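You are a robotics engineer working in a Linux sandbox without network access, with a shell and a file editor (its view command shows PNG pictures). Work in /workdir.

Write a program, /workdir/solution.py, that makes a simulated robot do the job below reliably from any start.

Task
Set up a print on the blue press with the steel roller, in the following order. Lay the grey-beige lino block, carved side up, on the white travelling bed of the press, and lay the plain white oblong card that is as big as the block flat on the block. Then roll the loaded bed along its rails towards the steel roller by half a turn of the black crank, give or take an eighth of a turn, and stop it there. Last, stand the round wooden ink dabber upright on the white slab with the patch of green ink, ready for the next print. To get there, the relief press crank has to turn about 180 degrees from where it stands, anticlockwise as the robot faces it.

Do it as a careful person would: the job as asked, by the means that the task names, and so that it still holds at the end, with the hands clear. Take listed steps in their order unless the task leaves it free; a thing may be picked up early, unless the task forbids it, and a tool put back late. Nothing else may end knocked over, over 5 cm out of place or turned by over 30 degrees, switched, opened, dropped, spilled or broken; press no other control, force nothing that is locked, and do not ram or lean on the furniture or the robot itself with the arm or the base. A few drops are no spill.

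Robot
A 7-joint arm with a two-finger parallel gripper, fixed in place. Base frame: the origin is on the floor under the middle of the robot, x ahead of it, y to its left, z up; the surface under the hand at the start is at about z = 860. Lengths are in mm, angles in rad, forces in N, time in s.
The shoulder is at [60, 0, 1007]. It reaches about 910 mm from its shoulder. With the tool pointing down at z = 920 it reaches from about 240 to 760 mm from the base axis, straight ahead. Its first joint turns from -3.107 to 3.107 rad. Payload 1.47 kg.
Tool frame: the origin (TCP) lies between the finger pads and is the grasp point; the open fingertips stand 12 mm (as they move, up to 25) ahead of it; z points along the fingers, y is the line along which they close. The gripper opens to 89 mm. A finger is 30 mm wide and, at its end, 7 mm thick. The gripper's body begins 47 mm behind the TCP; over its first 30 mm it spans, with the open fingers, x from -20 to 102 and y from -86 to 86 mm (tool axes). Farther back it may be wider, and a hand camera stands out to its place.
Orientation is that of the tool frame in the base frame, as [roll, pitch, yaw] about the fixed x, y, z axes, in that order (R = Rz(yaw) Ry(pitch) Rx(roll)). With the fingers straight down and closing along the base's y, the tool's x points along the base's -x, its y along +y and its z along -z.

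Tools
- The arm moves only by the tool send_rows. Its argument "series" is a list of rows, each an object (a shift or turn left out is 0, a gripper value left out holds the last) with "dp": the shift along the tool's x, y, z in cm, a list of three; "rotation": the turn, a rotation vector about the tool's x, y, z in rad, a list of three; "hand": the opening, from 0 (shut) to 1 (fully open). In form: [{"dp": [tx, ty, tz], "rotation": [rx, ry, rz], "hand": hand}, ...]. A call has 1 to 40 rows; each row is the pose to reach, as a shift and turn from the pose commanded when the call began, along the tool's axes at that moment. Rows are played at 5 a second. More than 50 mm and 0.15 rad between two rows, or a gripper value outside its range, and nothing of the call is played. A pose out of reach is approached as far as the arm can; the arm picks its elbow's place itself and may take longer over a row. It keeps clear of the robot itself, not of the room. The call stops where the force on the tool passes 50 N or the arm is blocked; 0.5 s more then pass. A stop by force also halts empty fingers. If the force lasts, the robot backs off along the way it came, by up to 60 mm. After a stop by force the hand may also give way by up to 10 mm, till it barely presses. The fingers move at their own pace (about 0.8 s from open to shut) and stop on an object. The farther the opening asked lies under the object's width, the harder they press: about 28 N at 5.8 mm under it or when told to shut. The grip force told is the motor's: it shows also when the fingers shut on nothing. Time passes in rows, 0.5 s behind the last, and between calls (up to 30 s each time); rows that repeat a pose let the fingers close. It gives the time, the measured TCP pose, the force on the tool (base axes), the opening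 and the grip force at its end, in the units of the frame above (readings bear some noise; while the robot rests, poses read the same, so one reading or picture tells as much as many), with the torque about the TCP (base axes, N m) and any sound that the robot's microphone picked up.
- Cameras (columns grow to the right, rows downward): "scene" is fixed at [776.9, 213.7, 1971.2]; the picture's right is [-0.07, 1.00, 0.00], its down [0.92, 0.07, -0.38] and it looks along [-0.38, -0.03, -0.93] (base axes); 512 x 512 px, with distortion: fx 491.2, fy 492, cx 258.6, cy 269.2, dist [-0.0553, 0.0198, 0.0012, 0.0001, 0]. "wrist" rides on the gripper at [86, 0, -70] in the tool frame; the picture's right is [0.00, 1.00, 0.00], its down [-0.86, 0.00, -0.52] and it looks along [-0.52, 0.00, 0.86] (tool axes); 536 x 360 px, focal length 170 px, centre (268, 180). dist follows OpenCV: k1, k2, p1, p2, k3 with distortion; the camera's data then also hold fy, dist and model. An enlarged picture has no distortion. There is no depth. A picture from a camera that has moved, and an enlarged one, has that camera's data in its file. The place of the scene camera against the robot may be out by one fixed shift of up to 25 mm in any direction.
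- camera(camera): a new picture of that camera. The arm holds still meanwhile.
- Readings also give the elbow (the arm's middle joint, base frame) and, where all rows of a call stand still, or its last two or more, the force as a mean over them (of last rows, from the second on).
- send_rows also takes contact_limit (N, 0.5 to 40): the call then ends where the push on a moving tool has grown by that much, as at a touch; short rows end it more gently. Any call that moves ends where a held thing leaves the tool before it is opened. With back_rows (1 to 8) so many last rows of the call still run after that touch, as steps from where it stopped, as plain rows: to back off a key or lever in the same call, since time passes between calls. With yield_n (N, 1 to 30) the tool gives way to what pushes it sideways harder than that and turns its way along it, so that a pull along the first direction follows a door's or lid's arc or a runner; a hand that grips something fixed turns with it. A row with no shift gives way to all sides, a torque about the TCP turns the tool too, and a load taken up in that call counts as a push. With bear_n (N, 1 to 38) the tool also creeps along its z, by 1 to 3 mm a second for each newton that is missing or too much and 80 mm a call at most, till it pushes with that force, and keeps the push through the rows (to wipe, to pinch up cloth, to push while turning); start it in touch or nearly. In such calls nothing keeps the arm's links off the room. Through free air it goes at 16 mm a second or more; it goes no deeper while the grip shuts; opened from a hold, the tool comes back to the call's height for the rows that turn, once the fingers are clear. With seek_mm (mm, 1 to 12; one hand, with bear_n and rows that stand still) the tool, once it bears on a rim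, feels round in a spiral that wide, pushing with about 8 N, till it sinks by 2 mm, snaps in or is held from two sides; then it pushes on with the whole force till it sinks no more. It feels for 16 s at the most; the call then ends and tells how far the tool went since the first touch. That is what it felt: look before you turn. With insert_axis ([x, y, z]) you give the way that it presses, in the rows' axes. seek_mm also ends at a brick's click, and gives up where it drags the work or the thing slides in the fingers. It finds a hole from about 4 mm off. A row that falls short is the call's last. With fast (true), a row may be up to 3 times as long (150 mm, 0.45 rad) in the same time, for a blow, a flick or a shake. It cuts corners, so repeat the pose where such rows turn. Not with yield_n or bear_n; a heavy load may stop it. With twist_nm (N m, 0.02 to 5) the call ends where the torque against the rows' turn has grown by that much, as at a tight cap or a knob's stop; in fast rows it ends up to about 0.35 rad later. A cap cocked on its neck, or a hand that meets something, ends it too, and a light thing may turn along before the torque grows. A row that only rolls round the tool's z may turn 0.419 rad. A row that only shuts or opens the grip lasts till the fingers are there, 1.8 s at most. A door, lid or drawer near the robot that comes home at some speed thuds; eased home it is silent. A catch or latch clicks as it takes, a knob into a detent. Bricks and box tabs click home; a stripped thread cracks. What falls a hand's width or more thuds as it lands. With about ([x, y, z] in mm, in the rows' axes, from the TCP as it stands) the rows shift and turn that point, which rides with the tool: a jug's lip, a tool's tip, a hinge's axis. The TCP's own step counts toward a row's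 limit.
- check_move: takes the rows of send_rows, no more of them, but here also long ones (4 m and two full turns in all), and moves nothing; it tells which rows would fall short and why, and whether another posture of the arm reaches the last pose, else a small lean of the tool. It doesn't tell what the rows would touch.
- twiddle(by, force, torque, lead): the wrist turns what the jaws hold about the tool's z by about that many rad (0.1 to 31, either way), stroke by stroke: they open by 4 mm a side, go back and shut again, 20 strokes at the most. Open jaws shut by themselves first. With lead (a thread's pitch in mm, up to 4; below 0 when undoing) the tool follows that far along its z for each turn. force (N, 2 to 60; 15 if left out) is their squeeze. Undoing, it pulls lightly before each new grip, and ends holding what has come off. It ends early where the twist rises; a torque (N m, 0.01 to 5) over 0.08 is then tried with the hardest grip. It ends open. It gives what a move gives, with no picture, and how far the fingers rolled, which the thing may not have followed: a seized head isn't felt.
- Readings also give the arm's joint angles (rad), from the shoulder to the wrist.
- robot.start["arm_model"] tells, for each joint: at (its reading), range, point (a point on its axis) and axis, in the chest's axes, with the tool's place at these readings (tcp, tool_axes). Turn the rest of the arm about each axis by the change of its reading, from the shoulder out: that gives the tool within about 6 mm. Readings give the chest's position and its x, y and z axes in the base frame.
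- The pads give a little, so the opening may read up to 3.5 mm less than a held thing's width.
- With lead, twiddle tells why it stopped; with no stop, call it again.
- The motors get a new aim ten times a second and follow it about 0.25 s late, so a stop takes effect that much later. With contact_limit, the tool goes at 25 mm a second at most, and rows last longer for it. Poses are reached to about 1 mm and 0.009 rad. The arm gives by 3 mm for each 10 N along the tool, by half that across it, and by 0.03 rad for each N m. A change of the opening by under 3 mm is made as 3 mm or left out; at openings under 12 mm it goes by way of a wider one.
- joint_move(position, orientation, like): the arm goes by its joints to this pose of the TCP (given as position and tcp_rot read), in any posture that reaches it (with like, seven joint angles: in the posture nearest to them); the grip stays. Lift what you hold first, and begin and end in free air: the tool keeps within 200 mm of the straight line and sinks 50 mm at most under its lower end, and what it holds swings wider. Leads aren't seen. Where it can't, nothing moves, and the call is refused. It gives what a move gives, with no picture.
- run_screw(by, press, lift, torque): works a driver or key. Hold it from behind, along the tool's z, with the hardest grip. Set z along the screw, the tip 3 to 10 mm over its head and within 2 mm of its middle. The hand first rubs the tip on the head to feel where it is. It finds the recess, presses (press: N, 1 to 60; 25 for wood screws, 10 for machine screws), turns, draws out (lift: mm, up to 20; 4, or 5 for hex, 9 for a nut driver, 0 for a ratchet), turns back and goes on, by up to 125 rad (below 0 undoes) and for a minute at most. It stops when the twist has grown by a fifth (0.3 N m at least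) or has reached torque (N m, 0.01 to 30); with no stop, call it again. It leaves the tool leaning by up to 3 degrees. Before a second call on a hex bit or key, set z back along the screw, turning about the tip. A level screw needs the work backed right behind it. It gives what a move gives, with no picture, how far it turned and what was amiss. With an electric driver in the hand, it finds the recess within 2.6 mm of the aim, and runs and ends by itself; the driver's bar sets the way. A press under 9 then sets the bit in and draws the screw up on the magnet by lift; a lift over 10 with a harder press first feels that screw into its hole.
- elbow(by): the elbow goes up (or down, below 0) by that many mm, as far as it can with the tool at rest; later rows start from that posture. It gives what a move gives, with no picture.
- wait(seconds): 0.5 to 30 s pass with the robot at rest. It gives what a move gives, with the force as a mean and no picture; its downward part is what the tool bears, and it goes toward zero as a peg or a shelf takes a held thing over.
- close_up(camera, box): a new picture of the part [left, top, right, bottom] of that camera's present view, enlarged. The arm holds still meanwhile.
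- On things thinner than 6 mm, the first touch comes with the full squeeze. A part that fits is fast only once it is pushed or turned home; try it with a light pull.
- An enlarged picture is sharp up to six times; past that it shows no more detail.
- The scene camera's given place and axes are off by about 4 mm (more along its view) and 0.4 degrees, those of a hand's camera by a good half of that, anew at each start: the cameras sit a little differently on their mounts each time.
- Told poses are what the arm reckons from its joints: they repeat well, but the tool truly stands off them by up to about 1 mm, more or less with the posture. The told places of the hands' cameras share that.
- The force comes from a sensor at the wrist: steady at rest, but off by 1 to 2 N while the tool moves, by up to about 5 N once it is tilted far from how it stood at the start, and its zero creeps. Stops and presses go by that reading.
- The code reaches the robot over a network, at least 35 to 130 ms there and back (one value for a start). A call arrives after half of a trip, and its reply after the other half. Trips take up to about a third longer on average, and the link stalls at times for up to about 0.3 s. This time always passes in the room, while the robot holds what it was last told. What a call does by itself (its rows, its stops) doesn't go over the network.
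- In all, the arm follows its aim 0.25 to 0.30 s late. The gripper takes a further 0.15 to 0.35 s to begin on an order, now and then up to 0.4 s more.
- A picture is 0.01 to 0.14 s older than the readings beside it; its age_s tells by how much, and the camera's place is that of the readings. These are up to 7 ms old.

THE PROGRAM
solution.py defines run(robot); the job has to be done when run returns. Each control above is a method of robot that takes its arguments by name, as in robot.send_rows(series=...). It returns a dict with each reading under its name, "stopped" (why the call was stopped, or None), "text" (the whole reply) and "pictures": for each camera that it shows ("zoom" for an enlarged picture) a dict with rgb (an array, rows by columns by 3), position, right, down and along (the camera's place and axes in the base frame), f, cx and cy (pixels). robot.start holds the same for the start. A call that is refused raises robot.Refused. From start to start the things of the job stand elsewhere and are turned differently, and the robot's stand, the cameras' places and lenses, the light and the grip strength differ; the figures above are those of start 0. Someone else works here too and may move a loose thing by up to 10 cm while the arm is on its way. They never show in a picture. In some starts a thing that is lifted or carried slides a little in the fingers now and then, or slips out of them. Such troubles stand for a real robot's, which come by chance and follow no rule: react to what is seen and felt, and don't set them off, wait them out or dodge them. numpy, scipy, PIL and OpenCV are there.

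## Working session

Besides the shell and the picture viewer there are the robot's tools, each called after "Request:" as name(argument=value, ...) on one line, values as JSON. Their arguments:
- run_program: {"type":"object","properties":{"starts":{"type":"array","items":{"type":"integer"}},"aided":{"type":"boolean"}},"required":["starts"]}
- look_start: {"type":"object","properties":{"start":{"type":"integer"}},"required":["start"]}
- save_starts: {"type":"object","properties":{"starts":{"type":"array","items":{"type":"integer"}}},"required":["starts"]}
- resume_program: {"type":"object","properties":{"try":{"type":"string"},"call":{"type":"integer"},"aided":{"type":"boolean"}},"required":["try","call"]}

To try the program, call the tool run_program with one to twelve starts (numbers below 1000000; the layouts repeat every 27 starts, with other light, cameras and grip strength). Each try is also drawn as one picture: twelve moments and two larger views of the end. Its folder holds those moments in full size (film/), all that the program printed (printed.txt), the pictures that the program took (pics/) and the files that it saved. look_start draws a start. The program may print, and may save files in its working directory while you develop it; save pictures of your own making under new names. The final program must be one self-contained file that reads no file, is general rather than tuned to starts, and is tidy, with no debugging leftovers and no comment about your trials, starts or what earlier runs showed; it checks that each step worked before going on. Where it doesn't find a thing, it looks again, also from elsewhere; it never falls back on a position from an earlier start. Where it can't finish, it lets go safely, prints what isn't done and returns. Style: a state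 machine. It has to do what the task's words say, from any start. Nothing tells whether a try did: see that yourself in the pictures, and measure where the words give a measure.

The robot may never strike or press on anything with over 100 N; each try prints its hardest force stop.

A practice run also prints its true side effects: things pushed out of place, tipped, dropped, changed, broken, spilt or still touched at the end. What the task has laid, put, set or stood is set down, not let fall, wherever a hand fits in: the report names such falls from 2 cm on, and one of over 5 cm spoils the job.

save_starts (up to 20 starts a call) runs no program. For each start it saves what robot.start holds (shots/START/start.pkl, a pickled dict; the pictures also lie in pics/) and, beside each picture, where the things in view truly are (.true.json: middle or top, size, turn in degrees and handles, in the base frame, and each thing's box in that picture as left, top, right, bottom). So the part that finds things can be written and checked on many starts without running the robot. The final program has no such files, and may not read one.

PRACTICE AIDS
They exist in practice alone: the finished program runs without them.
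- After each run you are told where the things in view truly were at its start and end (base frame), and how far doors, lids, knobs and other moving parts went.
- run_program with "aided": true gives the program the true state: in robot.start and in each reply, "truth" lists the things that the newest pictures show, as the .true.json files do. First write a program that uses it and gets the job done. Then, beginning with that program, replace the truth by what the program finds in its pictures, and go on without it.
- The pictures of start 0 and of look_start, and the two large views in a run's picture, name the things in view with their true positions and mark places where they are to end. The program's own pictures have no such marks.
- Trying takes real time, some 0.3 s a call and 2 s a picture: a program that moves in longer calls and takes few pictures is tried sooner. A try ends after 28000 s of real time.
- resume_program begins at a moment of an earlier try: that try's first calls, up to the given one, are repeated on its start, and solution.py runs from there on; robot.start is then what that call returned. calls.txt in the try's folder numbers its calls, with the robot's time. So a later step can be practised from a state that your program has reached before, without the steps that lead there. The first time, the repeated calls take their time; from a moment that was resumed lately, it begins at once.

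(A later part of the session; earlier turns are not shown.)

```bash
cd /workdir && cat src/f_look.py src/z_aided.py; cat tmp/ed.py tmp/mkres.py tmp/b2.py tmp/off.py tmp/t35.py tmp/final.sh tmp/build.sh tmp/rep.sh
```

```text
    # ---- looking

    def look(self, point, turn=0.0, distance=290.0):
        """A view of the point from above; `turn` picks the way that the camera faces."""
        paths, costs = [], []
        for yaw, lean, extra in product(rad([0, -30, 30, -60, 60, -100, 100]), rad([13, 30, 48]), (0.0, 60.0)):
            R = upright(QUARTER + turn + yaw, lean)
            paths.append([Way(point - R @ ((distance + extra) * SIGHT + CAMERA), R, FULL_GAP)])
            costs.append(1.5 * abs(yaw) + 1.5 * lean + extra / 200)
        self.approach(paths, costs, "look")
        return self.view()

    def view(self):
        return View(self.robot.camera(camera="wrist")["pictures"]["wrist"], self.arm)

    def close_view(self, view, point, reach):
        """An enlarged picture of what lies within `reach` of the point in the view just taken."""
        pixels = view.pixels(point + reach * heading(np.arange(8) * np.pi / 4))
        corners = np.clip([pixels.min(0), pixels.max(0)], 0, view.image.shape[1::-1])
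        reply = self.robot.close_up(camera="wrist", box=corners.round().astype(int).ravel().tolist())
        return View(reply["pictures"]["zoom"], self.arm)

    def wood(self, view):
        return view.surface((BENCH_LEFT + 10, 430, -350, -125), BENCH_Z)

    def sight(self, view, name, leniency=0.0):
        """The best sighting of the thing on the bench, or None."""
        right, room = (385.0, 14.0) if name == "dabber" else (420.0, 0.0)
        zone = (BENCH_LEFT + 12, right, self.edge - 20, -40)
        sightings = LOOKS[name].sightings(view, zone, BENCH_Z, self.wood(view))
        taken = furniture(self.edge)
        if name != "slab" and "slab" in self.places:
            taken.append(standing(self.places["slab"], SLAB_HALF, BENCH_Z, SLAB_THICKNESS))
        return likeliest((one for one in sightings if clearance(taken, at_height(one.pose, BENCH_Z)) > room), leniency)

    def notice(self, view):
        """Notes the things that the view shows on the bench and that belong there still; gives their names."""
        names = set()
        for name in LOOKS:
            sighting = self.levels.get(name, BENCH_Z) == BENCH_Z and self.sight(view, name)
            if not sighting or apart(sighting.pose, view.eye) > 1.3 * (view.eye[2] - BENCH_Z):
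                continue
            if name == "dabber" and name in self.places and apart(sighting.pose, self.places[name]) < 22:
                continue            # a passing glance at it is less exact than the look that found it
            self.places[name], self.levels[name] = sighting.pose, BENCH_Z
            names.add(name)
            if name == "block":
                self.carved_side_up = shows_carving(view, sighting.pose, BENCH_Z)
                view.hide(outline(sighting.pose, SHEET_HALF + 2, BENCH_Z + THICKNESS["block"]))
        if "block" in names and "card" not in names and self.block_is_on_card(margin=25.0):
            covered = LOOKS["card"].sightings(view, around(self.places["block"], 150), BENCH_Z, self.wood(view))
            self.places["card"] = max(covered, key=lambda one: one.match + one.support / 2).pose
        return names

    def locate_on_bench(self, name):
        """Looks at the thing from close by, and searches the bench if it has gone. Tells whether it was found."""
        # From right above, the dabber's handle hides its foot; and being small, it must show twice at one place.
        aside, agreement = ((30, -70, 0), 12.0) if name == "dabber" else (0, 70.0)
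        others = [(np.array([x, y, BENCH_Z]), turn)
                  for y, turn in ((-260, 0.0), (-170, -0.4), (-260, 0.9)) for x in (30, -240, 260)]
        self.levels[name], aimed = BENCH_Z, self.places.pop(name, None)
        for turn in (0.0, 0.5, -0.5) * 8:
            if aimed is not None:
                view = self.look(at_height(aimed, BENCH_Z) + aside, turn)
            elif others:
                view = self.look(*others.pop(0), distance=350.0)
            else:
                break
            if name not in self.notice(view):
                hunch = aimed is None and self.sight(view, name, leniency=0.25)
                aimed = hunch.pose if hunch else None
            elif aimed is None or apart(aimed, self.places[name]) > agreement:
                aimed = self.places.pop(name)
            else:
                self.measure_edge(view, self.places[name][0])
                return True
        return False

    def measure_edge(self, view, x):
        """Measures the bench's edge once more near x, if the camera stood well over the bench."""
        xs = max(x - 200, BENCH_LEFT + 15), x + 200
        edge = spot_bench_edge(view, self.wood(view), xs, (self.edge - 25, self.edge + 25))
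        if edge is not None and view.eye[1] > edge + 30:
            self.edges.append(edge)

    def locate_on_bed(self, name):
        """Looks for the block on the bed, or for the card on the block. Tells whether it is there."""
        middle = np.array([self.bed_x, 0.0, BED_Z])
        for turn in (0.0, 0.8):
            view = self.close_view(self.look(middle - (0, 25, 0), turn), middle, 135.0)
            white = bed_colour(view, self.bed_x - 112)
            if name == "card":
                stack = spot_stack(view, self.places["block"], self.bed_x, white)
                if stack:
                    self.places["card"], self.places["block"] = stack
                    self.levels["card"] = BED_Z + THICKNESS["block"]
                    return True
            else:
                sighting = likeliest(BLOCK_ON_BED.sightings(view, around(middle, 105), BED_Z, white))
                if sighting:
                    self.places["block"], self.levels["block"] = sighting.pose, BED_Z
                    self.carved_side_up = shows_carving(view, sighting.pose, BED_Z)
                    return True
        return False

    def locate_sheet(self, name):
        searches = [self.locate_on_bench, self.locate_on_bed]
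        if self.levels.get(name, BENCH_Z) > BENCH_Z:
            searches.reverse()
        if not any(search(name) for search in searches):
            raise GiveUp(f"the {name} is nowhere to be seen")

    def has_moved(self, name):
        """A last glance from where the hand is: whether the thing seems to have left its place."""
        view, pose, level = self.view(), self.places[name], self.levels[name]
        if name == "dabber":
            found, _, support, seen = max(LOOKS[name].sightings(view, around(pose, 6), level, self.wood(view)),
                                          key=lambda one: one.match)
        else:
            found, support, seen = LOOKS[name].fit(view, pose, level)
        confirmed = name in self.doubts and apart(self.doubts[name], pose) < 4
        if seen < 0.3 or confirmed or (support > 0.5 and apart(found, pose) < 6):
            return False
        self.doubts[name] = pose
        return True

    def locate_crank(self):
        """Notes where the bed and the crank that drives it stand."""
        for x, turn in ((-130, 0.0), (-170, 0.6), (-90, -0.6)):
            view = self.look(np.array([x, -120.0, BED_Z]), turn, 310.0)
            bed_x = spot_bed(view)
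            if bed_x is not None:
                self.bed_x, self.crank = bed_x, spot_crank(view, self.wood(view), (bed_x - BED_X) / BED_TRAVEL)
                return
        raise GiveUp("the bed can't be made out")

    def locate_on_slab(self):
        """Looks for the dabber standing on the slab. Tells whether it is there."""
        level = BENCH_Z + SLAB_THICKNESS
        slab = at_height(self.places["slab"], level)
        for aside, turn in (((-50, -60, 0), 0.0), ((-70, 10, 0), 0.6)):
            view = self.look(slab + aside, turn)
            sighting = likeliest(LOOKS["dabber"].sightings(view, around(slab, 65), level, self.wood(view)))
            if sighting:
                self.places["dabber"], self.levels["dabber"] = sighting.pose, level
                return True
        return False

    def inspect_dabber(self, near, reach=35.0):
        """Looks from three sides at how the dabber rests near a place. Tells whether it shows there."""
        views = [self.look(at_height(near, BENCH_Z) + aside) for aside in ((0, 0, 0), (-65, -30, 0), (65, -30, 0))]
        posture = spot_posture(views, [self.wood(view) for view in views], around(near, reach), self.places["slab"])
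        if posture:
            self.places.pop("dabber", None)
            name = "fallen dabber" if posture[2] else "dabber"
            self.places[name], self.levels[name], self.dabber_tilt = posture
        return bool(posture)

    def locate_dabber(self):
        """Notes where the slab is, and where the dabber stands or has fallen."""
        self.places.pop("fallen dabber", None)
        if not self.locate_on_bench("slab"):
            raise GiveUp("the slab is nowhere to be seen")
        handled = self.visits[self.step, "move_dabber"]
        if handled and self.locate_on_slab() or self.locate_on_bench("dabber"):
            if handled or apart(self.places["dabber"], self.dabber_home) > 6:
                self.inspect_dabber(self.places["dabber"])
            return
        for y, x in product((-290.0, -190.0), (30.0, -110.0, -250.0, 170.0, 310.0)):
            view = self.look(np.array([x, y, BENCH_Z]))
            hunch = spot_posture([view], [self.wood(view)], around((x, y), 110), self.places["slab"])
            if hunch and self.inspect_dabber(hunch[0]):
                return
        if not self.inspect_dabber(self.places["slab"], reach=70.0):
            raise GiveUp("the dabber is nowhere to be seen")


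def run(robot):
    Job(robot).run()


np.set_printoptions(precision=1, suppress=True, linewidth=200)
NAMES={'block':'lino block','card':'printing card','slab':'ink slab','dabber':'ink dabber','bed':'relief press bed top'}
import pickle, time, sys, builtins
class Spy:
    def __init__(s,r): s.r=r; s.pics=[]; s.T={}; s.job=None
    def __getattr__(s,n):
        f=getattr(s.r,n)
        if n=='joint_move':
            def g(**k):
                try: return f(**k)
                except s.r.Refused as e: print('   refused',str(e)[:150]); raise
            return g
        if n not in('camera','close_up'): return f
        def g(**k):
            r=f(**k); T={t['name']:t for t in r.get('truth',[])}; s.T.update(T); a=s.job.arm
            fr=sys._getframe(1); calls=[]
            while fr and fr.f_code.co_name!='run': calls.append(fr.f_code.co_name); fr=fr.f_back
            s.pics.append(dict(pic=list(r['pictures'].values())[0],truth=T,origin=a.origin,axes=a.axes,here=tuple(a.here),gap=a.reply['finger_gap'],step=s.job.step,calls=[c for c in calls if c!='g'],error=a.camera_error.copy(),places=dict(s.job.places),edge=s.job.edge))
            return r
        return g
def told(j,name):
    t=j.robot.T.get(NAMES[name]); p=j.places.get(name); a=j.arm
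    s=f"{name} {'-' if p is None else np.r_[p[:2],np.degrees(wrap(p[2],np.pi))]} z{j.levels.get(name,0):.0f}"
    if t and p is not None:
        c=a.axes.T@(np.array(t['centre'])-a.origin); y=rad(t['yaw'])-np.arctan2(a.axes[1,0],a.axes[0,0])
        s+=f" err {np.r_[p[:2]-c[:2],np.degrees(wrap(p[2]-y,np.pi))*(name!='dabber')]} z{t['foot_top_z'][0]:.0f} t{t['tilt']}"
    return s
def frame_err(j):
    t=j.robot.T.get('relief press crank'); a=j.arm
    if not t: return ''
    v=a.axes.T@-np.array(t['axis']); return f"frame err {(a.axes.T@(np.array(t['pivot'])-a.origin))[:2]} {np.degrees(np.arctan2(-v[0],v[1])):.1f} true crank {t['now']}"
def trace(cls,name,fmt):
    f=getattr(cls,name)
    def g(self,*a,**k):
        r=f(self,*a,**k); s=fmt(self,a,k,r)
        if s: print(s)
        return r
    g.__name__=name; setattr(cls,name,g)
trace(Arm,'try_move',lambda s,a,k,r: f"   move t={s.reply['time_s']:.0f} {s.here.p} err {s.here.p-a[0][-1].p} f {np.array(s.reply['ft_force'])} gap {s.reply['finger_gap']} {str(r)[:60]}" if r and 'changed' not in r or VERBOSE else '')
trace(Arm,'feel_down',lambda s,a,k,r: f"   feel {r} {s.here.p[2]-a[0]:.1f}")
trace(Arm,'swing',lambda s,a,k,r: f"   swing {r} q {s.posture} dq {s.posture-a[1]}" if not r or np.abs(s.posture-a[1]).max()>.35 else '')
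trace(Arm,'grip',lambda s,a,k,r: f"   grip {a[0]:.0f} {s.reply['finger_gap']} {s.reply['finger_force']}")
trace(Arm,'approach',lambda s,a,k,r: f"   approach {r}/{len(a[1])} q {s.posture}" if len(a[1][0])>2 or r is None else '')
trace(Job,'locate_on_bench',lambda s,a,k,r: f"  bench {r} {told(s,a[0])} edge {s.edge:.1f} up {s.carved_side_up}"+(' | '+told(s,'card') if a[0]=='block' and r and s.block_is_on_card(25) else ''))
trace(Job,'locate_on_bed',lambda s,a,k,r: f"  bed {r} {told(s,a[0])} | {told(s,'block') if a[0]=='card' else ''}")
trace(Job,'has_moved',lambda s,a,k,r: f"  MOVED {told(s,a[0])}" if r else '')
trace(Job,'locate_dabber',lambda s,a,k,r: f"  {told(s,'dabber')}"+(f" FALLEN {s.places['fallen dabber']*(1,1,57.3)}" if 'fallen dabber' in s.places else ''))
trace(Job,'inspect_dabber',lambda s,a,k,r: f"   inspect {r} {r and round(s.dabber_tilt*57.3)} true t{(s.robot.T.get('ink dabber') or {}).get('tilt')}")
trace(Job,'locate_crank',lambda s,a,k,r: f"  crank {np.degrees(s.crank):.0f} bed {s.bed_x:.1f} {frame_err(s)}")
trace(Job,'measure_press',lambda s,a,k,r: f"  camera {s.arm.camera_error[:3]} shoulder {s.arm.model.shoulder}")
trace(Job,'survey_bench',lambda s,a,k,r: f"  edge {s.edge:.1f} "+' | '.join(told(s,n) for n in LOOKS))
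for n in 'find_sheet pry_sheet clear_card part_sheets slide_sheet lay_sheet check_sheet square_sheet find_crank turn_crank find_dabber move_dabber right_dabber recover'.split():
    trace(Job,n,lambda s,a,k,r: f"-> {r.__name__} (step {s.step}, t={s.arm.reply['time_s']:.0f})" if r.__name__!='find_sheet' else '')
VERBOSE=False
LOG=open('log.txt','w')
def print(*a):
    builtins.print(*a,file=LOG,flush=True)
    if not str(a[0]).startswith(('  ','->')): builtins.print(str(a[0])[:110])
def run(robot):
    spy=Spy(robot); j=spy.job=Job(spy)
    try: j.run()
    finally: builtins.print(dict((k[1][:6]+str(k[0]),v) for k,v in j.visits.items() if k[1] in MOST_VISITS and v>1)); pickle.dump(spy.pics,open('views.pkl','wb'))
def sub(f,a,b,n=1):
    s=open(f).read(); assert s.count(a)>=1,(f,a); open(f,'w').write(s.replace(a,b) if n==0 else s.replace(a,b,n))
def between(f,a,b,new):
    s=open(f).read(); i=s.index(a); k=s.index(b,i) if b else len(s); open(f,'w').write(s[:i]+new+s[k:])
A,B,C,D,E,F,Z=['/workdir/src/'+f+'.py' for f in 'a_head b_arm c_slide d_vision e_job f_look z_aided'.split()]
# mkres.py RUN body.py [view index] : builds solution.py that resumes with the frame of RUN; body defines go(job)
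import sys,pickle,subprocess,numpy as np
run,body=sys.argv[1:3]; i=int(sys.argv[3]) if len(sys.argv)>3 else -1
n=int(run.split('start')[1])
import os
if not os.path.exists(f'/workdir/shots/{n}/start.pkl'): n%=27
S=pickle.load(open(f'/workdir/shots/{n}/start.pkl','rb'))
V=pickle.load(open(f'/workdir/runs/{run}/views.pkl','rb')); v=dict(V[i]); v['places']={k:x for w in V[:i%len(V)+1] for k,x in w['places'].items()}
subprocess.run('bash /workdir/tmp/build.sh',shell=True,check=True)
def L(x):
    if isinstance(x,dict): return {k:L(y) for k,y in x.items()}
    return np.asarray(x).tolist()
keep={k:L(S[k]) for k in ('arm_model','chest axes','chest position')}
open('/workdir/solution.py','a').write(f'''
def run(robot):
    for k,x in {keep!r}.items():
        if k not in robot.start: robot.start[k]=x
    spy=Spy(robot); j=spy.job=Job(spy)
    j.arm.set_frame(np.array({L(v['origin'])}),np.array({L(v['axes'])})); j.arm.camera_error=np.array({L(v['error'])}); j.arm.gap=robot.start['finger_gap']
    j.places={{k:np.array(x) for k,x in {L(v['places'])}.items()}}; j.levels={{k:BENCH_Z for k in LOOKS}}; j.edges=[{float(v['edge'])}]; j.crank=j.crank_start=0.; j.bed_x=BED_X; j.dabber_home=np.zeros(3); j.step={v['step']}
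    try: go(j)
    finally: pickle.dump(spy.pics,open('views.pkl','wb'))
def truth(j):
    j.robot.camera(camera='scene'); j.robot.camera(camera='wrist'); a=j.arm; out=[]
    for n in ('block','card','dabber'):
        t=j.robot.T.get(NAMES[n])
        if t: out.append(f"{{n}} {{np.r_[(a.axes.T@(np.array(t['centre'])-a.origin))[:2],wrap(t['yaw']-np.degrees(np.arctan2(a.axes[1,0],a.axes[0,0])),180)]}} z{{t['foot_top_z']}} t{{t['tilt']}}")
    print('T '+' | '.join(out[:2]))
def carry_on(j,state):
    j.find_press=lambda: state
    j.find_press.__name__='resume'
    j.run()
'''+open(body).read())
def go(j):
    j.crank=np.pi; j.bed_x=BED_X+88; j.visits[0,'find_sheet']=1; j.visits[3,'move_dabber']=1
    j.places.pop('dabber',None); j.places['block']=j.places['card']=np.array([-80.,0,0]); j.levels['block']=BED_Z; j.levels['card']=BED_Z+6
    carry_on(j,j.find_dabber)
import sys,pickle; sys.path.insert(0,'/workdir/tmp')
import numpy as np
exec(''.join(open(f'/workdir/src/{f}.py').read() for f in ['a_head','b_arm','c_slide','d_vision','e_job','f_look']))
np.set_printoptions(precision=1,suppress=True,linewidth=200)
class R0:
    class Refused(Exception): pass
def job(run,i=-1):
    n=int(run.split('start')[1])%27
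    r=R0(); r.start=pickle.load(open(f'/workdir/shots/{n}/start.pkl','rb'))
    v=pickle.load(open(f'/workdir/runs/{run}/views.pkl','rb'))[i]
    j=Job(r); j.arm.set_frame(v['origin'],v['axes']); j.places=dict(v['places']); j.levels={k:BENCH_Z for k in LOOKS}; j.edges=[v['edge']]; j.crank=j.crank_start=0.; j.bed_x=BED_X; j.step=v['step']
    return j
class FakeArm:
    def __init__(s,v): s.axes,s.origin,s.camera_error=v['axes'],v['origin'],v['error']; s.here=Way(*v['here']); s.reply={'finger_gap':v['gap']}
def views(run): return pickle.load(open(f'/workdir/runs/{run}/views.pkl','rb'))
def mkview(v): return View(v['pic'],FakeArm(v))
exec(open('/workdir/tmp/off.py').read())
import glob,os
R=[]
for d in sorted(glob.glob('/workdir/runs/*')):
    run=os.path.basename(d)
    if int(run[:3]) not in (47,60,71,72,78,81,82) or not os.path.exists(d+'/views.pkl'): continue
    V=views(run)
    for i,w in enumerate(V):
        if 'has_moved' not in w['calls'] or w['step']>1 or 'move_dabber' in w['calls']: continue
        name='card' if 'clear_card' in w['calls'] else ('block','card')[w['step']]
        v=mkview(w); pose=w['places'][name]; look=LOOKS[name]
        found,support,seen=look.fit(v,pose,860.)
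        pts=placed(grid((-52,53,-37,38),4.,look.height),at_height(pose,860.),yawed(pose[2]))
        c=v.colours(pts)-Job.wood(None,v); ok=np.isfinite(c[...,0]); e=look.evidence(c)[ok]; b=like_bench(c)[ok]
        nxt=[x['places'][name] for x in V[i+1:i+6] if name in x['places']]
        R.append((run,i,name,w['calls'][2],seen,support,apart(found,pose),ok.mean(),(e>0).mean() if ok.any() else -1,(b>0).mean() if ok.any() else -1))
pickle.dump(R,open('/workdir/tmp/hm.pkl','wb'))
print(len(R))
for kind in ('try_push','lay_sheet'):
    X=np.array([r[4:] for r in R if r[3]==kind]); print(kind,len(X),'seen<.3:',(X[:,0]<.3).mean(),'area<.05',(X[:,3]<.05).mean())
for r in R:
    flagged=r[4]>=.3 and not(r[5]>.5 and r[6]<6)
    if flagged or r[7]>.03 and r[9]>.3: print(*r[:4],'seen %.2f sup %.2f d %.0f area %.2f own %.2f bench %.2f'%r[4:],'FLAG' if flagged else '')
#!/bin/bash
cd /workdir/src
cat a_head.py b_arm.py c_slide.py d_vision.py e_job.py f_look.py > ../solution.py
cd ..; python - <<'P'
import ast,re,collections
s=open('solution.py').read().rstrip('\n')+'\n'; open('solution.py','w').write(s)
for i,l in enumerate(s.split('\n'),1):
    if len(l)>120 or l!=l.rstrip(): print(i,len(l),l)
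t=ast.parse(s); use=collections.Counter(); defs=set()
for n in ast.walk(t):
    if isinstance(n,ast.Name): (use.update([n.id]) if isinstance(n.ctx,ast.Load) else defs.add(n.id))
    elif isinstance(n,ast.Attribute): (use.update([n.attr]) if isinstance(n.ctx,ast.Load) else defs.add(n.attr))
    elif isinstance(n,(ast.FunctionDef,ast.ClassDef)): defs.add(n.name)
    elif isinstance(n,ast.alias): defs.add(n.asname or n.name)
print('unused',[d for d in defs if not use[d]])
for f in ast.walk(t):
    if isinstance(f,ast.FunctionDef):
        ld={n.id for n in ast.walk(f) if isinstance(n,ast.Name) and isinstance(n.ctx,ast.Load)}
        st={n.id for n in ast.walk(f) if isinstance(n,ast.Name) and isinstance(n.ctx,ast.Store)}|{a.arg for a in f.args.args}
        u=st-ld-{'_','self'}
        if u: print(f.name,u)
print(len(s.split('\n')),'lines', 'triple blank' if '\n\n\n\n' in s else '')
P
#!/bin/bash
# build.sh aided|aidedv
cd /workdir/src
cat a_head.py b_arm.py c_slide.py d_vision.py e_job.py f_look.py z_aided.py > ../solution.py
[ "$1" = v ] && sed -i 's/^VERBOSE=False/VERBOSE=True/' ../solution.py
python -c "exec(open('../solution.py').read())"
#!/bin/bash
# rep.sh run-prefix : short digest of the logs
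for d in /workdir/runs/$1*; do echo "== $(basename $d)"; grep -E "camera|crank -?[0-9]|bed (True|False)|False|MOVED|move t=|refused|^[A-Za-z]|dabber \[.*z868|approach None" $d/log.txt | grep -v "^  edge" | cut -c1-170; done
```

```bash
cd /workdir && cat src/b_arm.py
```

```text
# ---------------------------------------------------------------- the arm

class Kinematics:
    """The arm's model, for many postures at once; `origin` and `axes` place the working frame in the base frame."""

    def __init__(self, start, origin, axes):
        model = start["arm_model"]
        chest = axes.T @ np.array(start["chest axes"]).T
        offset = axes.T @ (np.array(start["chest position"]) - origin)
        self.at = np.array(model["at"])
        self.low, self.high = np.array(model["range"]).T
        self.points = np.array(model["point"]) @ chest.T + offset
        self.axes = np.array(model["axis"]) @ chest.T
        self.axes /= np.linalg.norm(self.axes, axis=1, keepdims=True)
        self.tcp = chest @ model["tcp"] + offset
        self.tool = chest @ np.array(model["tool_axes"]).T
        self.shoulder = self.points[0]
        self.forward = np.arctan2(chest[1, 0], chest[0, 0])
        self.pole = axes.T @ (np.array([-108.0, 163.0, 0.0]) - origin)      # it carries the scene camera

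    def chain(self, q):
        """For postures q[n, 7]: a point on each joint's axis, the axes, and the tool's pose."""
        R, t = np.tile(np.eye(3), (len(q), 1, 1)), np.zeros((len(q), 3))
        points, axes = [], []
        for j in range(7):
            points.append(R @ self.points[j] + t)
            axes.append(R @ self.axes[j])
            R = R @ Rotation.from_rotvec(np.outer(q[:, j] - self.at[j], self.axes[j])).as_matrix()
            t = points[j] - R @ self.points[j]
        return np.stack(points, 1), np.stack(axes, 1), R @ self.tcp + t, R @ self.tool

    def solve(self, q, p, R, rounds):
        """Takes the postures to the poses by the least change; gives them and what they miss by (mm)."""
        lever = 300.0
        for remaining in range(rounds, -1, -1):
            points, axes, tcp, tool = self.chain(q)
            miss = np.hstack([(p - tcp) / lever, Rotation.from_matrix(R @ tool.transpose(0, 2, 1)).as_rotvec()])
            if not remaining:
                return q, np.linalg.norm(miss, axis=1) * lever
            Jt = np.concatenate([np.cross(axes, tcp[:, None] - points) / lever, axes], 2)
            dq = (Jt @ np.linalg.solve(Jt.transpose(0, 2, 1) @ Jt + 2e-3 * np.eye(6), miss[..., None]))[..., 0]
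            q = np.clip(q + dq / np.maximum(1, 2 * np.abs(dq).max(1, keepdims=True)), self.low, self.high)

    def guesses(self, p, R):
        """Elbow-up postures [pose, guess, 7] from which to solve for the poses."""
        reach = p - WRIST_LENGTH * R[:, :, 2] - self.shoulder
        bearing = wrap(np.arctan2(reach[:, 1], reach[:, 0]) - self.forward)
        shapes = np.array([(-swivel, 0.1, swivel, 1.2, 0.0, 1.2, roll)
                           for swivel in (-0.6, 0.0, 0.6) for roll in (-1.8, 1.8)])
        return shapes + bearing[:, None, None] * np.eye(7)[0]

    def room_to_move(self, boxes, q):
        """How far the links stay from the boxes, and the wrist and hand from the rest of the robot."""
        points, axes, tcp, tool = self.chain(q)
        upper, elbow, wrist = points[:, 2], points[:, 3], points[:, 4]
        links = np.stack([wrist - back * axes[:, 4] for back in (0, 90, 180, 270)] + [elbow, upper], 1)
        centres, radii = hand_spheres(FULL_GAP / 2)
        hand = np.concatenate([placed(centres, tcp, tool), wrist[:, None]], 1)
        radii = np.append(radii, 50)
        foot, mast = at_height(self.shoulder, 0), at_height(self.pole, 2000)
        return np.min([clearance(boxes, links).min(1) - 60,
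                       (rod_distance(hand, foot, self.shoulder) - radii).min(1) - 70,
                       (rod_distance(hand, self.shoulder, upper) - radii).min(1) - 55,
                       (rod_distance(hand, self.pole, mast) - radii).min(1) - 30,
                       rod_distance(links, self.pole, mast).min(1) - 90], 0)

    def follow(self, boxes, q, p, R):
        """The cost of following the poses p, R [n, step] from the postures q; endless where it fails."""
        worst, margin, room, jerk = np.zeros(len(q)), np.full(len(q), np.inf), np.full(len(q), np.inf), 0.0
        for i in range(p.shape[1]):
            before = q
            q, miss = self.solve(q, p[:, i], R[:, i], 3)
            worst = np.maximum(worst, miss)
            jerk = np.maximum(jerk, np.abs(q - before).max(1))
            margin = np.minimum(margin, np.minimum(q - self.low, self.high - q).min(1))
            room = np.minimum(room, self.room_to_move(boxes, q))
        return (shortfall(-worst, -0.2, -1.5) + 2 * shortfall(margin, 0.5, 0.05) + 3 * shortfall(room, 50)
                + shortfall(-jerk, -0.3, -0.8))

    def swings_are_clear(self, boxes, q_from, q_to):
        """Whether the joints can go straight between the postures [n, 7], without straying or coming too near."""
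        q = np.linspace(*np.broadcast_arrays(q_from, q_to), 24)
        _, _, tcp, tool = self.chain(q.reshape(-1, 7))
        room = np.minimum(self.room_to_move(boxes, q.reshape(-1, 7)), hand_room(boxes, tcp, tool, FULL_GAP) - 15)
        room, tcp = room.reshape(len(q), -1), tcp.reshape(len(q), -1, 3).swapaxes(0, 1)
        stray = rod_distance(tcp, tcp[:, 0], tcp[:, -1] + 1e-3).max(1)
        sink = np.minimum(tcp[:, 0, 2], tcp[:, -1, 2]) - tcp[..., 2].min(1)
        return (room.min(0) > np.minimum(np.minimum(room[0], room[-1]) - 5, 0)) & (stray < 170) & (sink < 40)


class Arm:
    """Moves the robot, in the working frame."""

    def __init__(self, robot):
        self.robot, self.reply, self.gap = robot, robot.start, FULL_GAP
        self.camera_error = np.zeros(6)        # the shift and turn of the hand's camera from its told place
        self.set_frame(np.zeros(3), np.eye(3))

    def set_frame(self, origin, axes):
        self.origin, self.axes = origin, axes
        self.model = Kinematics(self.robot.start, origin, axes)

    def move_frame(self, pose):
        self.set_frame(self.origin + self.axes @ at_height(pose, 0), self.axes @ yawed(pose[2]))

    @property
    def here(self):
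        R = Rotation.from_euler("xyz", self.reply["tcp_rot"]).as_matrix()
        return Way(self.axes.T @ (np.array(self.reply["position"]) - self.origin), self.axes.T @ R, self.gap)

    @property
    def posture(self):
        return np.array(self.reply["joint angles"])

    @property
    def holding(self):
        return self.gap == 0 and self.reply["finger_gap"] > 0.3

    def overhead(self, way):
        """The pose from which `way` is approached: high, nearly upright, in front of the shelf, well in reach."""
        axis, excess = np.cross(UP, way.R[:, 2]), max(np.arccos(np.clip(-way.R[2, 2], -1, 1)) - rad(25), 0.0)
        R = Rotation.from_rotvec(excess * axis / max(np.linalg.norm(axis), 1e-6)).as_matrix() @ way.R
        p = np.array([way.p[0], np.clip(way.p[1], -340.0, -190.0), np.clip(way.p[2], TRAVEL_Z, TRAVEL_Z + 100)])
        reach = p - WRIST_LENGTH * R[:, 2] - self.model.shoulder
        beyond = np.hypot(*reach[:2]) / np.sqrt(630.0 ** 2 - reach[2] ** 2)
        return Way(p - at_height(reach, 0) * max(1 - 1 / beyond, 0), R, way.gap)

    def rows(self, ways):
        p0, R0, _ = self.here
        return [{"dp": (R0.T @ (p - p0) / 10).tolist(),
                 "rotation": Rotation.from_matrix(R0.T @ R).as_rotvec().tolist(),
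                 "hand": float(np.clip(gap / FULL_GAP, 0, 1))} for p, R, gap in ways]

    def try_move(self, ways, step=30.0, turn=0.12, slack=8.0, **options):
        """Goes through the ways. Gives None on arrival, else why it stopped."""
        steps = [Way(*way) for way in zip(*(part[0, 1:] for part in subdivide([[self.here, *ways]], step, turn)))]
        while steps:
            batch, steps = steps[:38], steps[38:]
            self.reply = self.robot.send_rows(series=self.rows(batch + batch[-1:] * 2), **options)
            self.gap = batch[-1].gap
            if self.reply["stopped"]:
                if batch[0].gap != batch[-1].gap:
                    self.gap = self.reply["finger_gap"]
                return self.reply["stopped"]
            if "out of reach" in self.reply["text"] or np.linalg.norm(self.here.p - batch[-1].p) > slack:
                return "the arm fell short"
        return None

    def move(self, ways, **options):
        stopped = self.try_move(ways, **options)
        if stopped:
            raise Trouble(stopped)

    def grip(self, gap):
        self.reply = self.robot.send_rows(series=[{"hand": gap / FULL_GAP}] * 3)
        self.gap = gap

    def feel_down(self, expected, beyond, force):
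        """Sinks until it touches, at most `beyond` under the expected height of the TCP; tells whether it did."""
        while True:
            start = self.here
            stopped = self.try_move([start._replace(p=at_height(start.p, expected - beyond))],
                                    step=2.0, contact_limit=force)
            if stopped and "changed" not in stopped:
                raise Trouble(stopped)
            z = self.here.p[2]
            if not stopped or z < expected + 2.5 or z > start.p[2] - 1.5:      # an early touch is felt twice
                return bool(stopped)

    def scrape(self, ways, free_force):
        """Goes along the ways bearing lightly on the surface; `free_force` is the reading in free air."""
        press = {"bear_n": float(max(1.0, free_force + 2.5)), "insert_axis": (-self.here.R[2]).tolist()}
        self.move([self.here], **press)
        level = (self.here.p - ways[0].p)[2] * UP
        self.move([shifted(way, level) for way in ways[1:]], step=8.0, turn=0.08, **press)

    def wipe(self, ways, extra_force=0.0):
        """Comes down on the surface under the first of the ways, and scrapes along them."""
        self.move([shifted(ways[0], 12 * UP)])
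        free_force = self.reply["ft_force"][2]
        if not self.feel_down(ways[0].p[2], 5.0, 3.0) or self.here.p[2] > ways[0].p[2] + 3.5:
            raise Trouble("the fingers didn't come down where they should")
        self.scrape(ways, free_force + extra_force)

    def swing(self, way, posture):
        """Goes to the pose by the joints; tells whether it got there."""
        try:
            self.reply = self.robot.joint_move(
                position=(self.axes @ way.p + self.origin).tolist(),
                orientation=Rotation.from_matrix(self.axes @ way.R).as_euler("xyz").tolist(), like=posture.tolist())
        except self.robot.Refused:
            return False
        if self.reply["stopped"]:
            raise Trouble(self.reply["stopped"])
        return np.linalg.norm(self.here.p - way.p) < 10

    def swing_round(self, boxes, way, posture):
        """Like swing, but by way of a further posture where the direct way isn't free."""
        model = self.model
        if model.swings_are_clear(boxes, self.posture[None], posture)[0] and self.swing(way, posture):
            return True
        scatter = np.random.default_rng(0).normal(size=(300, 7)) * (0.5, 0.5, 0.3, 0.5, 0.5, 0.5, 0.6)
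        vias = np.clip((self.posture + posture) / 2 + scatter, model.low + 0.2, model.high - 0.2)
        room = model.room_to_move(boxes, vias)
        clear = model.swings_are_clear(boxes, self.posture, vias) & model.swings_are_clear(boxes, vias, posture)
        _, _, tcp, tool = model.chain(vias)
        clear &= (room > 20) & (hand_room(boxes, tcp, tool, FULL_GAP) > 50) & (tcp[:, 1] < -150)
        for k in sorted(np.flatnonzero(clear), key=lambda k: np.abs(scatter[k]).sum() - min(room[k], 100) / 40)[:3]:
            if self.swing(Way(tcp[k], tool[k], self.gap), vias[k]):
                return model.swings_are_clear(boxes, self.posture[None], posture)[0] and self.swing(way, posture)
        return False

    def rank(self, boxes, paths, costs, most=60):
        """How the arm can follow the paths from overhead and back, best first: (cost, index, first posture)."""
        if not paths:
            return []
        paths = [[self.overhead(path[0]), *path, self.overhead(path[-1])] for path in paths]
        p, R, gap = subdivide(paths, 20.0, 0.2)
        costs = np.asarray(costs, float) + 2 * hand_cost(boxes, p, R, gap)
        free = [i for i in np.argsort(costs)[:most] if np.isfinite(costs[i])]
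        if not free:
            return []
        p, R, _ = subdivide([paths[i] for i in free], 45.0, 0.25)
        guesses = self.model.guesses(p[:, 0], R[:, 0])
        owner = np.repeat(np.arange(len(free)), guesses.shape[1])
        q, miss = self.model.solve(guesses.reshape(-1, 7), p[owner, 0], R[owner, 0], 30)
        q, owner = q[miss < 1], owner[miss < 1]
        if not len(q):
            return []
        index = np.array(free)[owner]
        total = (costs[index] + self.model.follow(boxes, q, p[owner], R[owner])
                 + 0.05 * np.abs(q - self.posture).sum(1) + 0.15 * np.abs(q[:, [2, 4]]).sum(1) + (q[:, 5] < 0))
        return [(total[k], index[k], q[k]) for k in np.argsort(total) if np.isfinite(total[k])]

    def approach(self, boxes, paths, costs):
        """Goes to the start of the best path that the arm can follow. Gives its index, or None."""
        for _, index, posture in self.rank(boxes, paths, costs)[:8]:
            path, above = paths[index], self.overhead(paths[index][0])
            if not self.swing_round(boxes, above, posture):
                continue
            p, R, _ = subdivide([[above, *path]], 45.0, 0.25)
            if (np.isfinite(self.model.follow(boxes, self.posture[None], p, R)[0])
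                    and "every row is in reach" in self.robot.check_move(series=self.rows(path))["text"]):
                self.move(path[:1])
                return index
        return None
```

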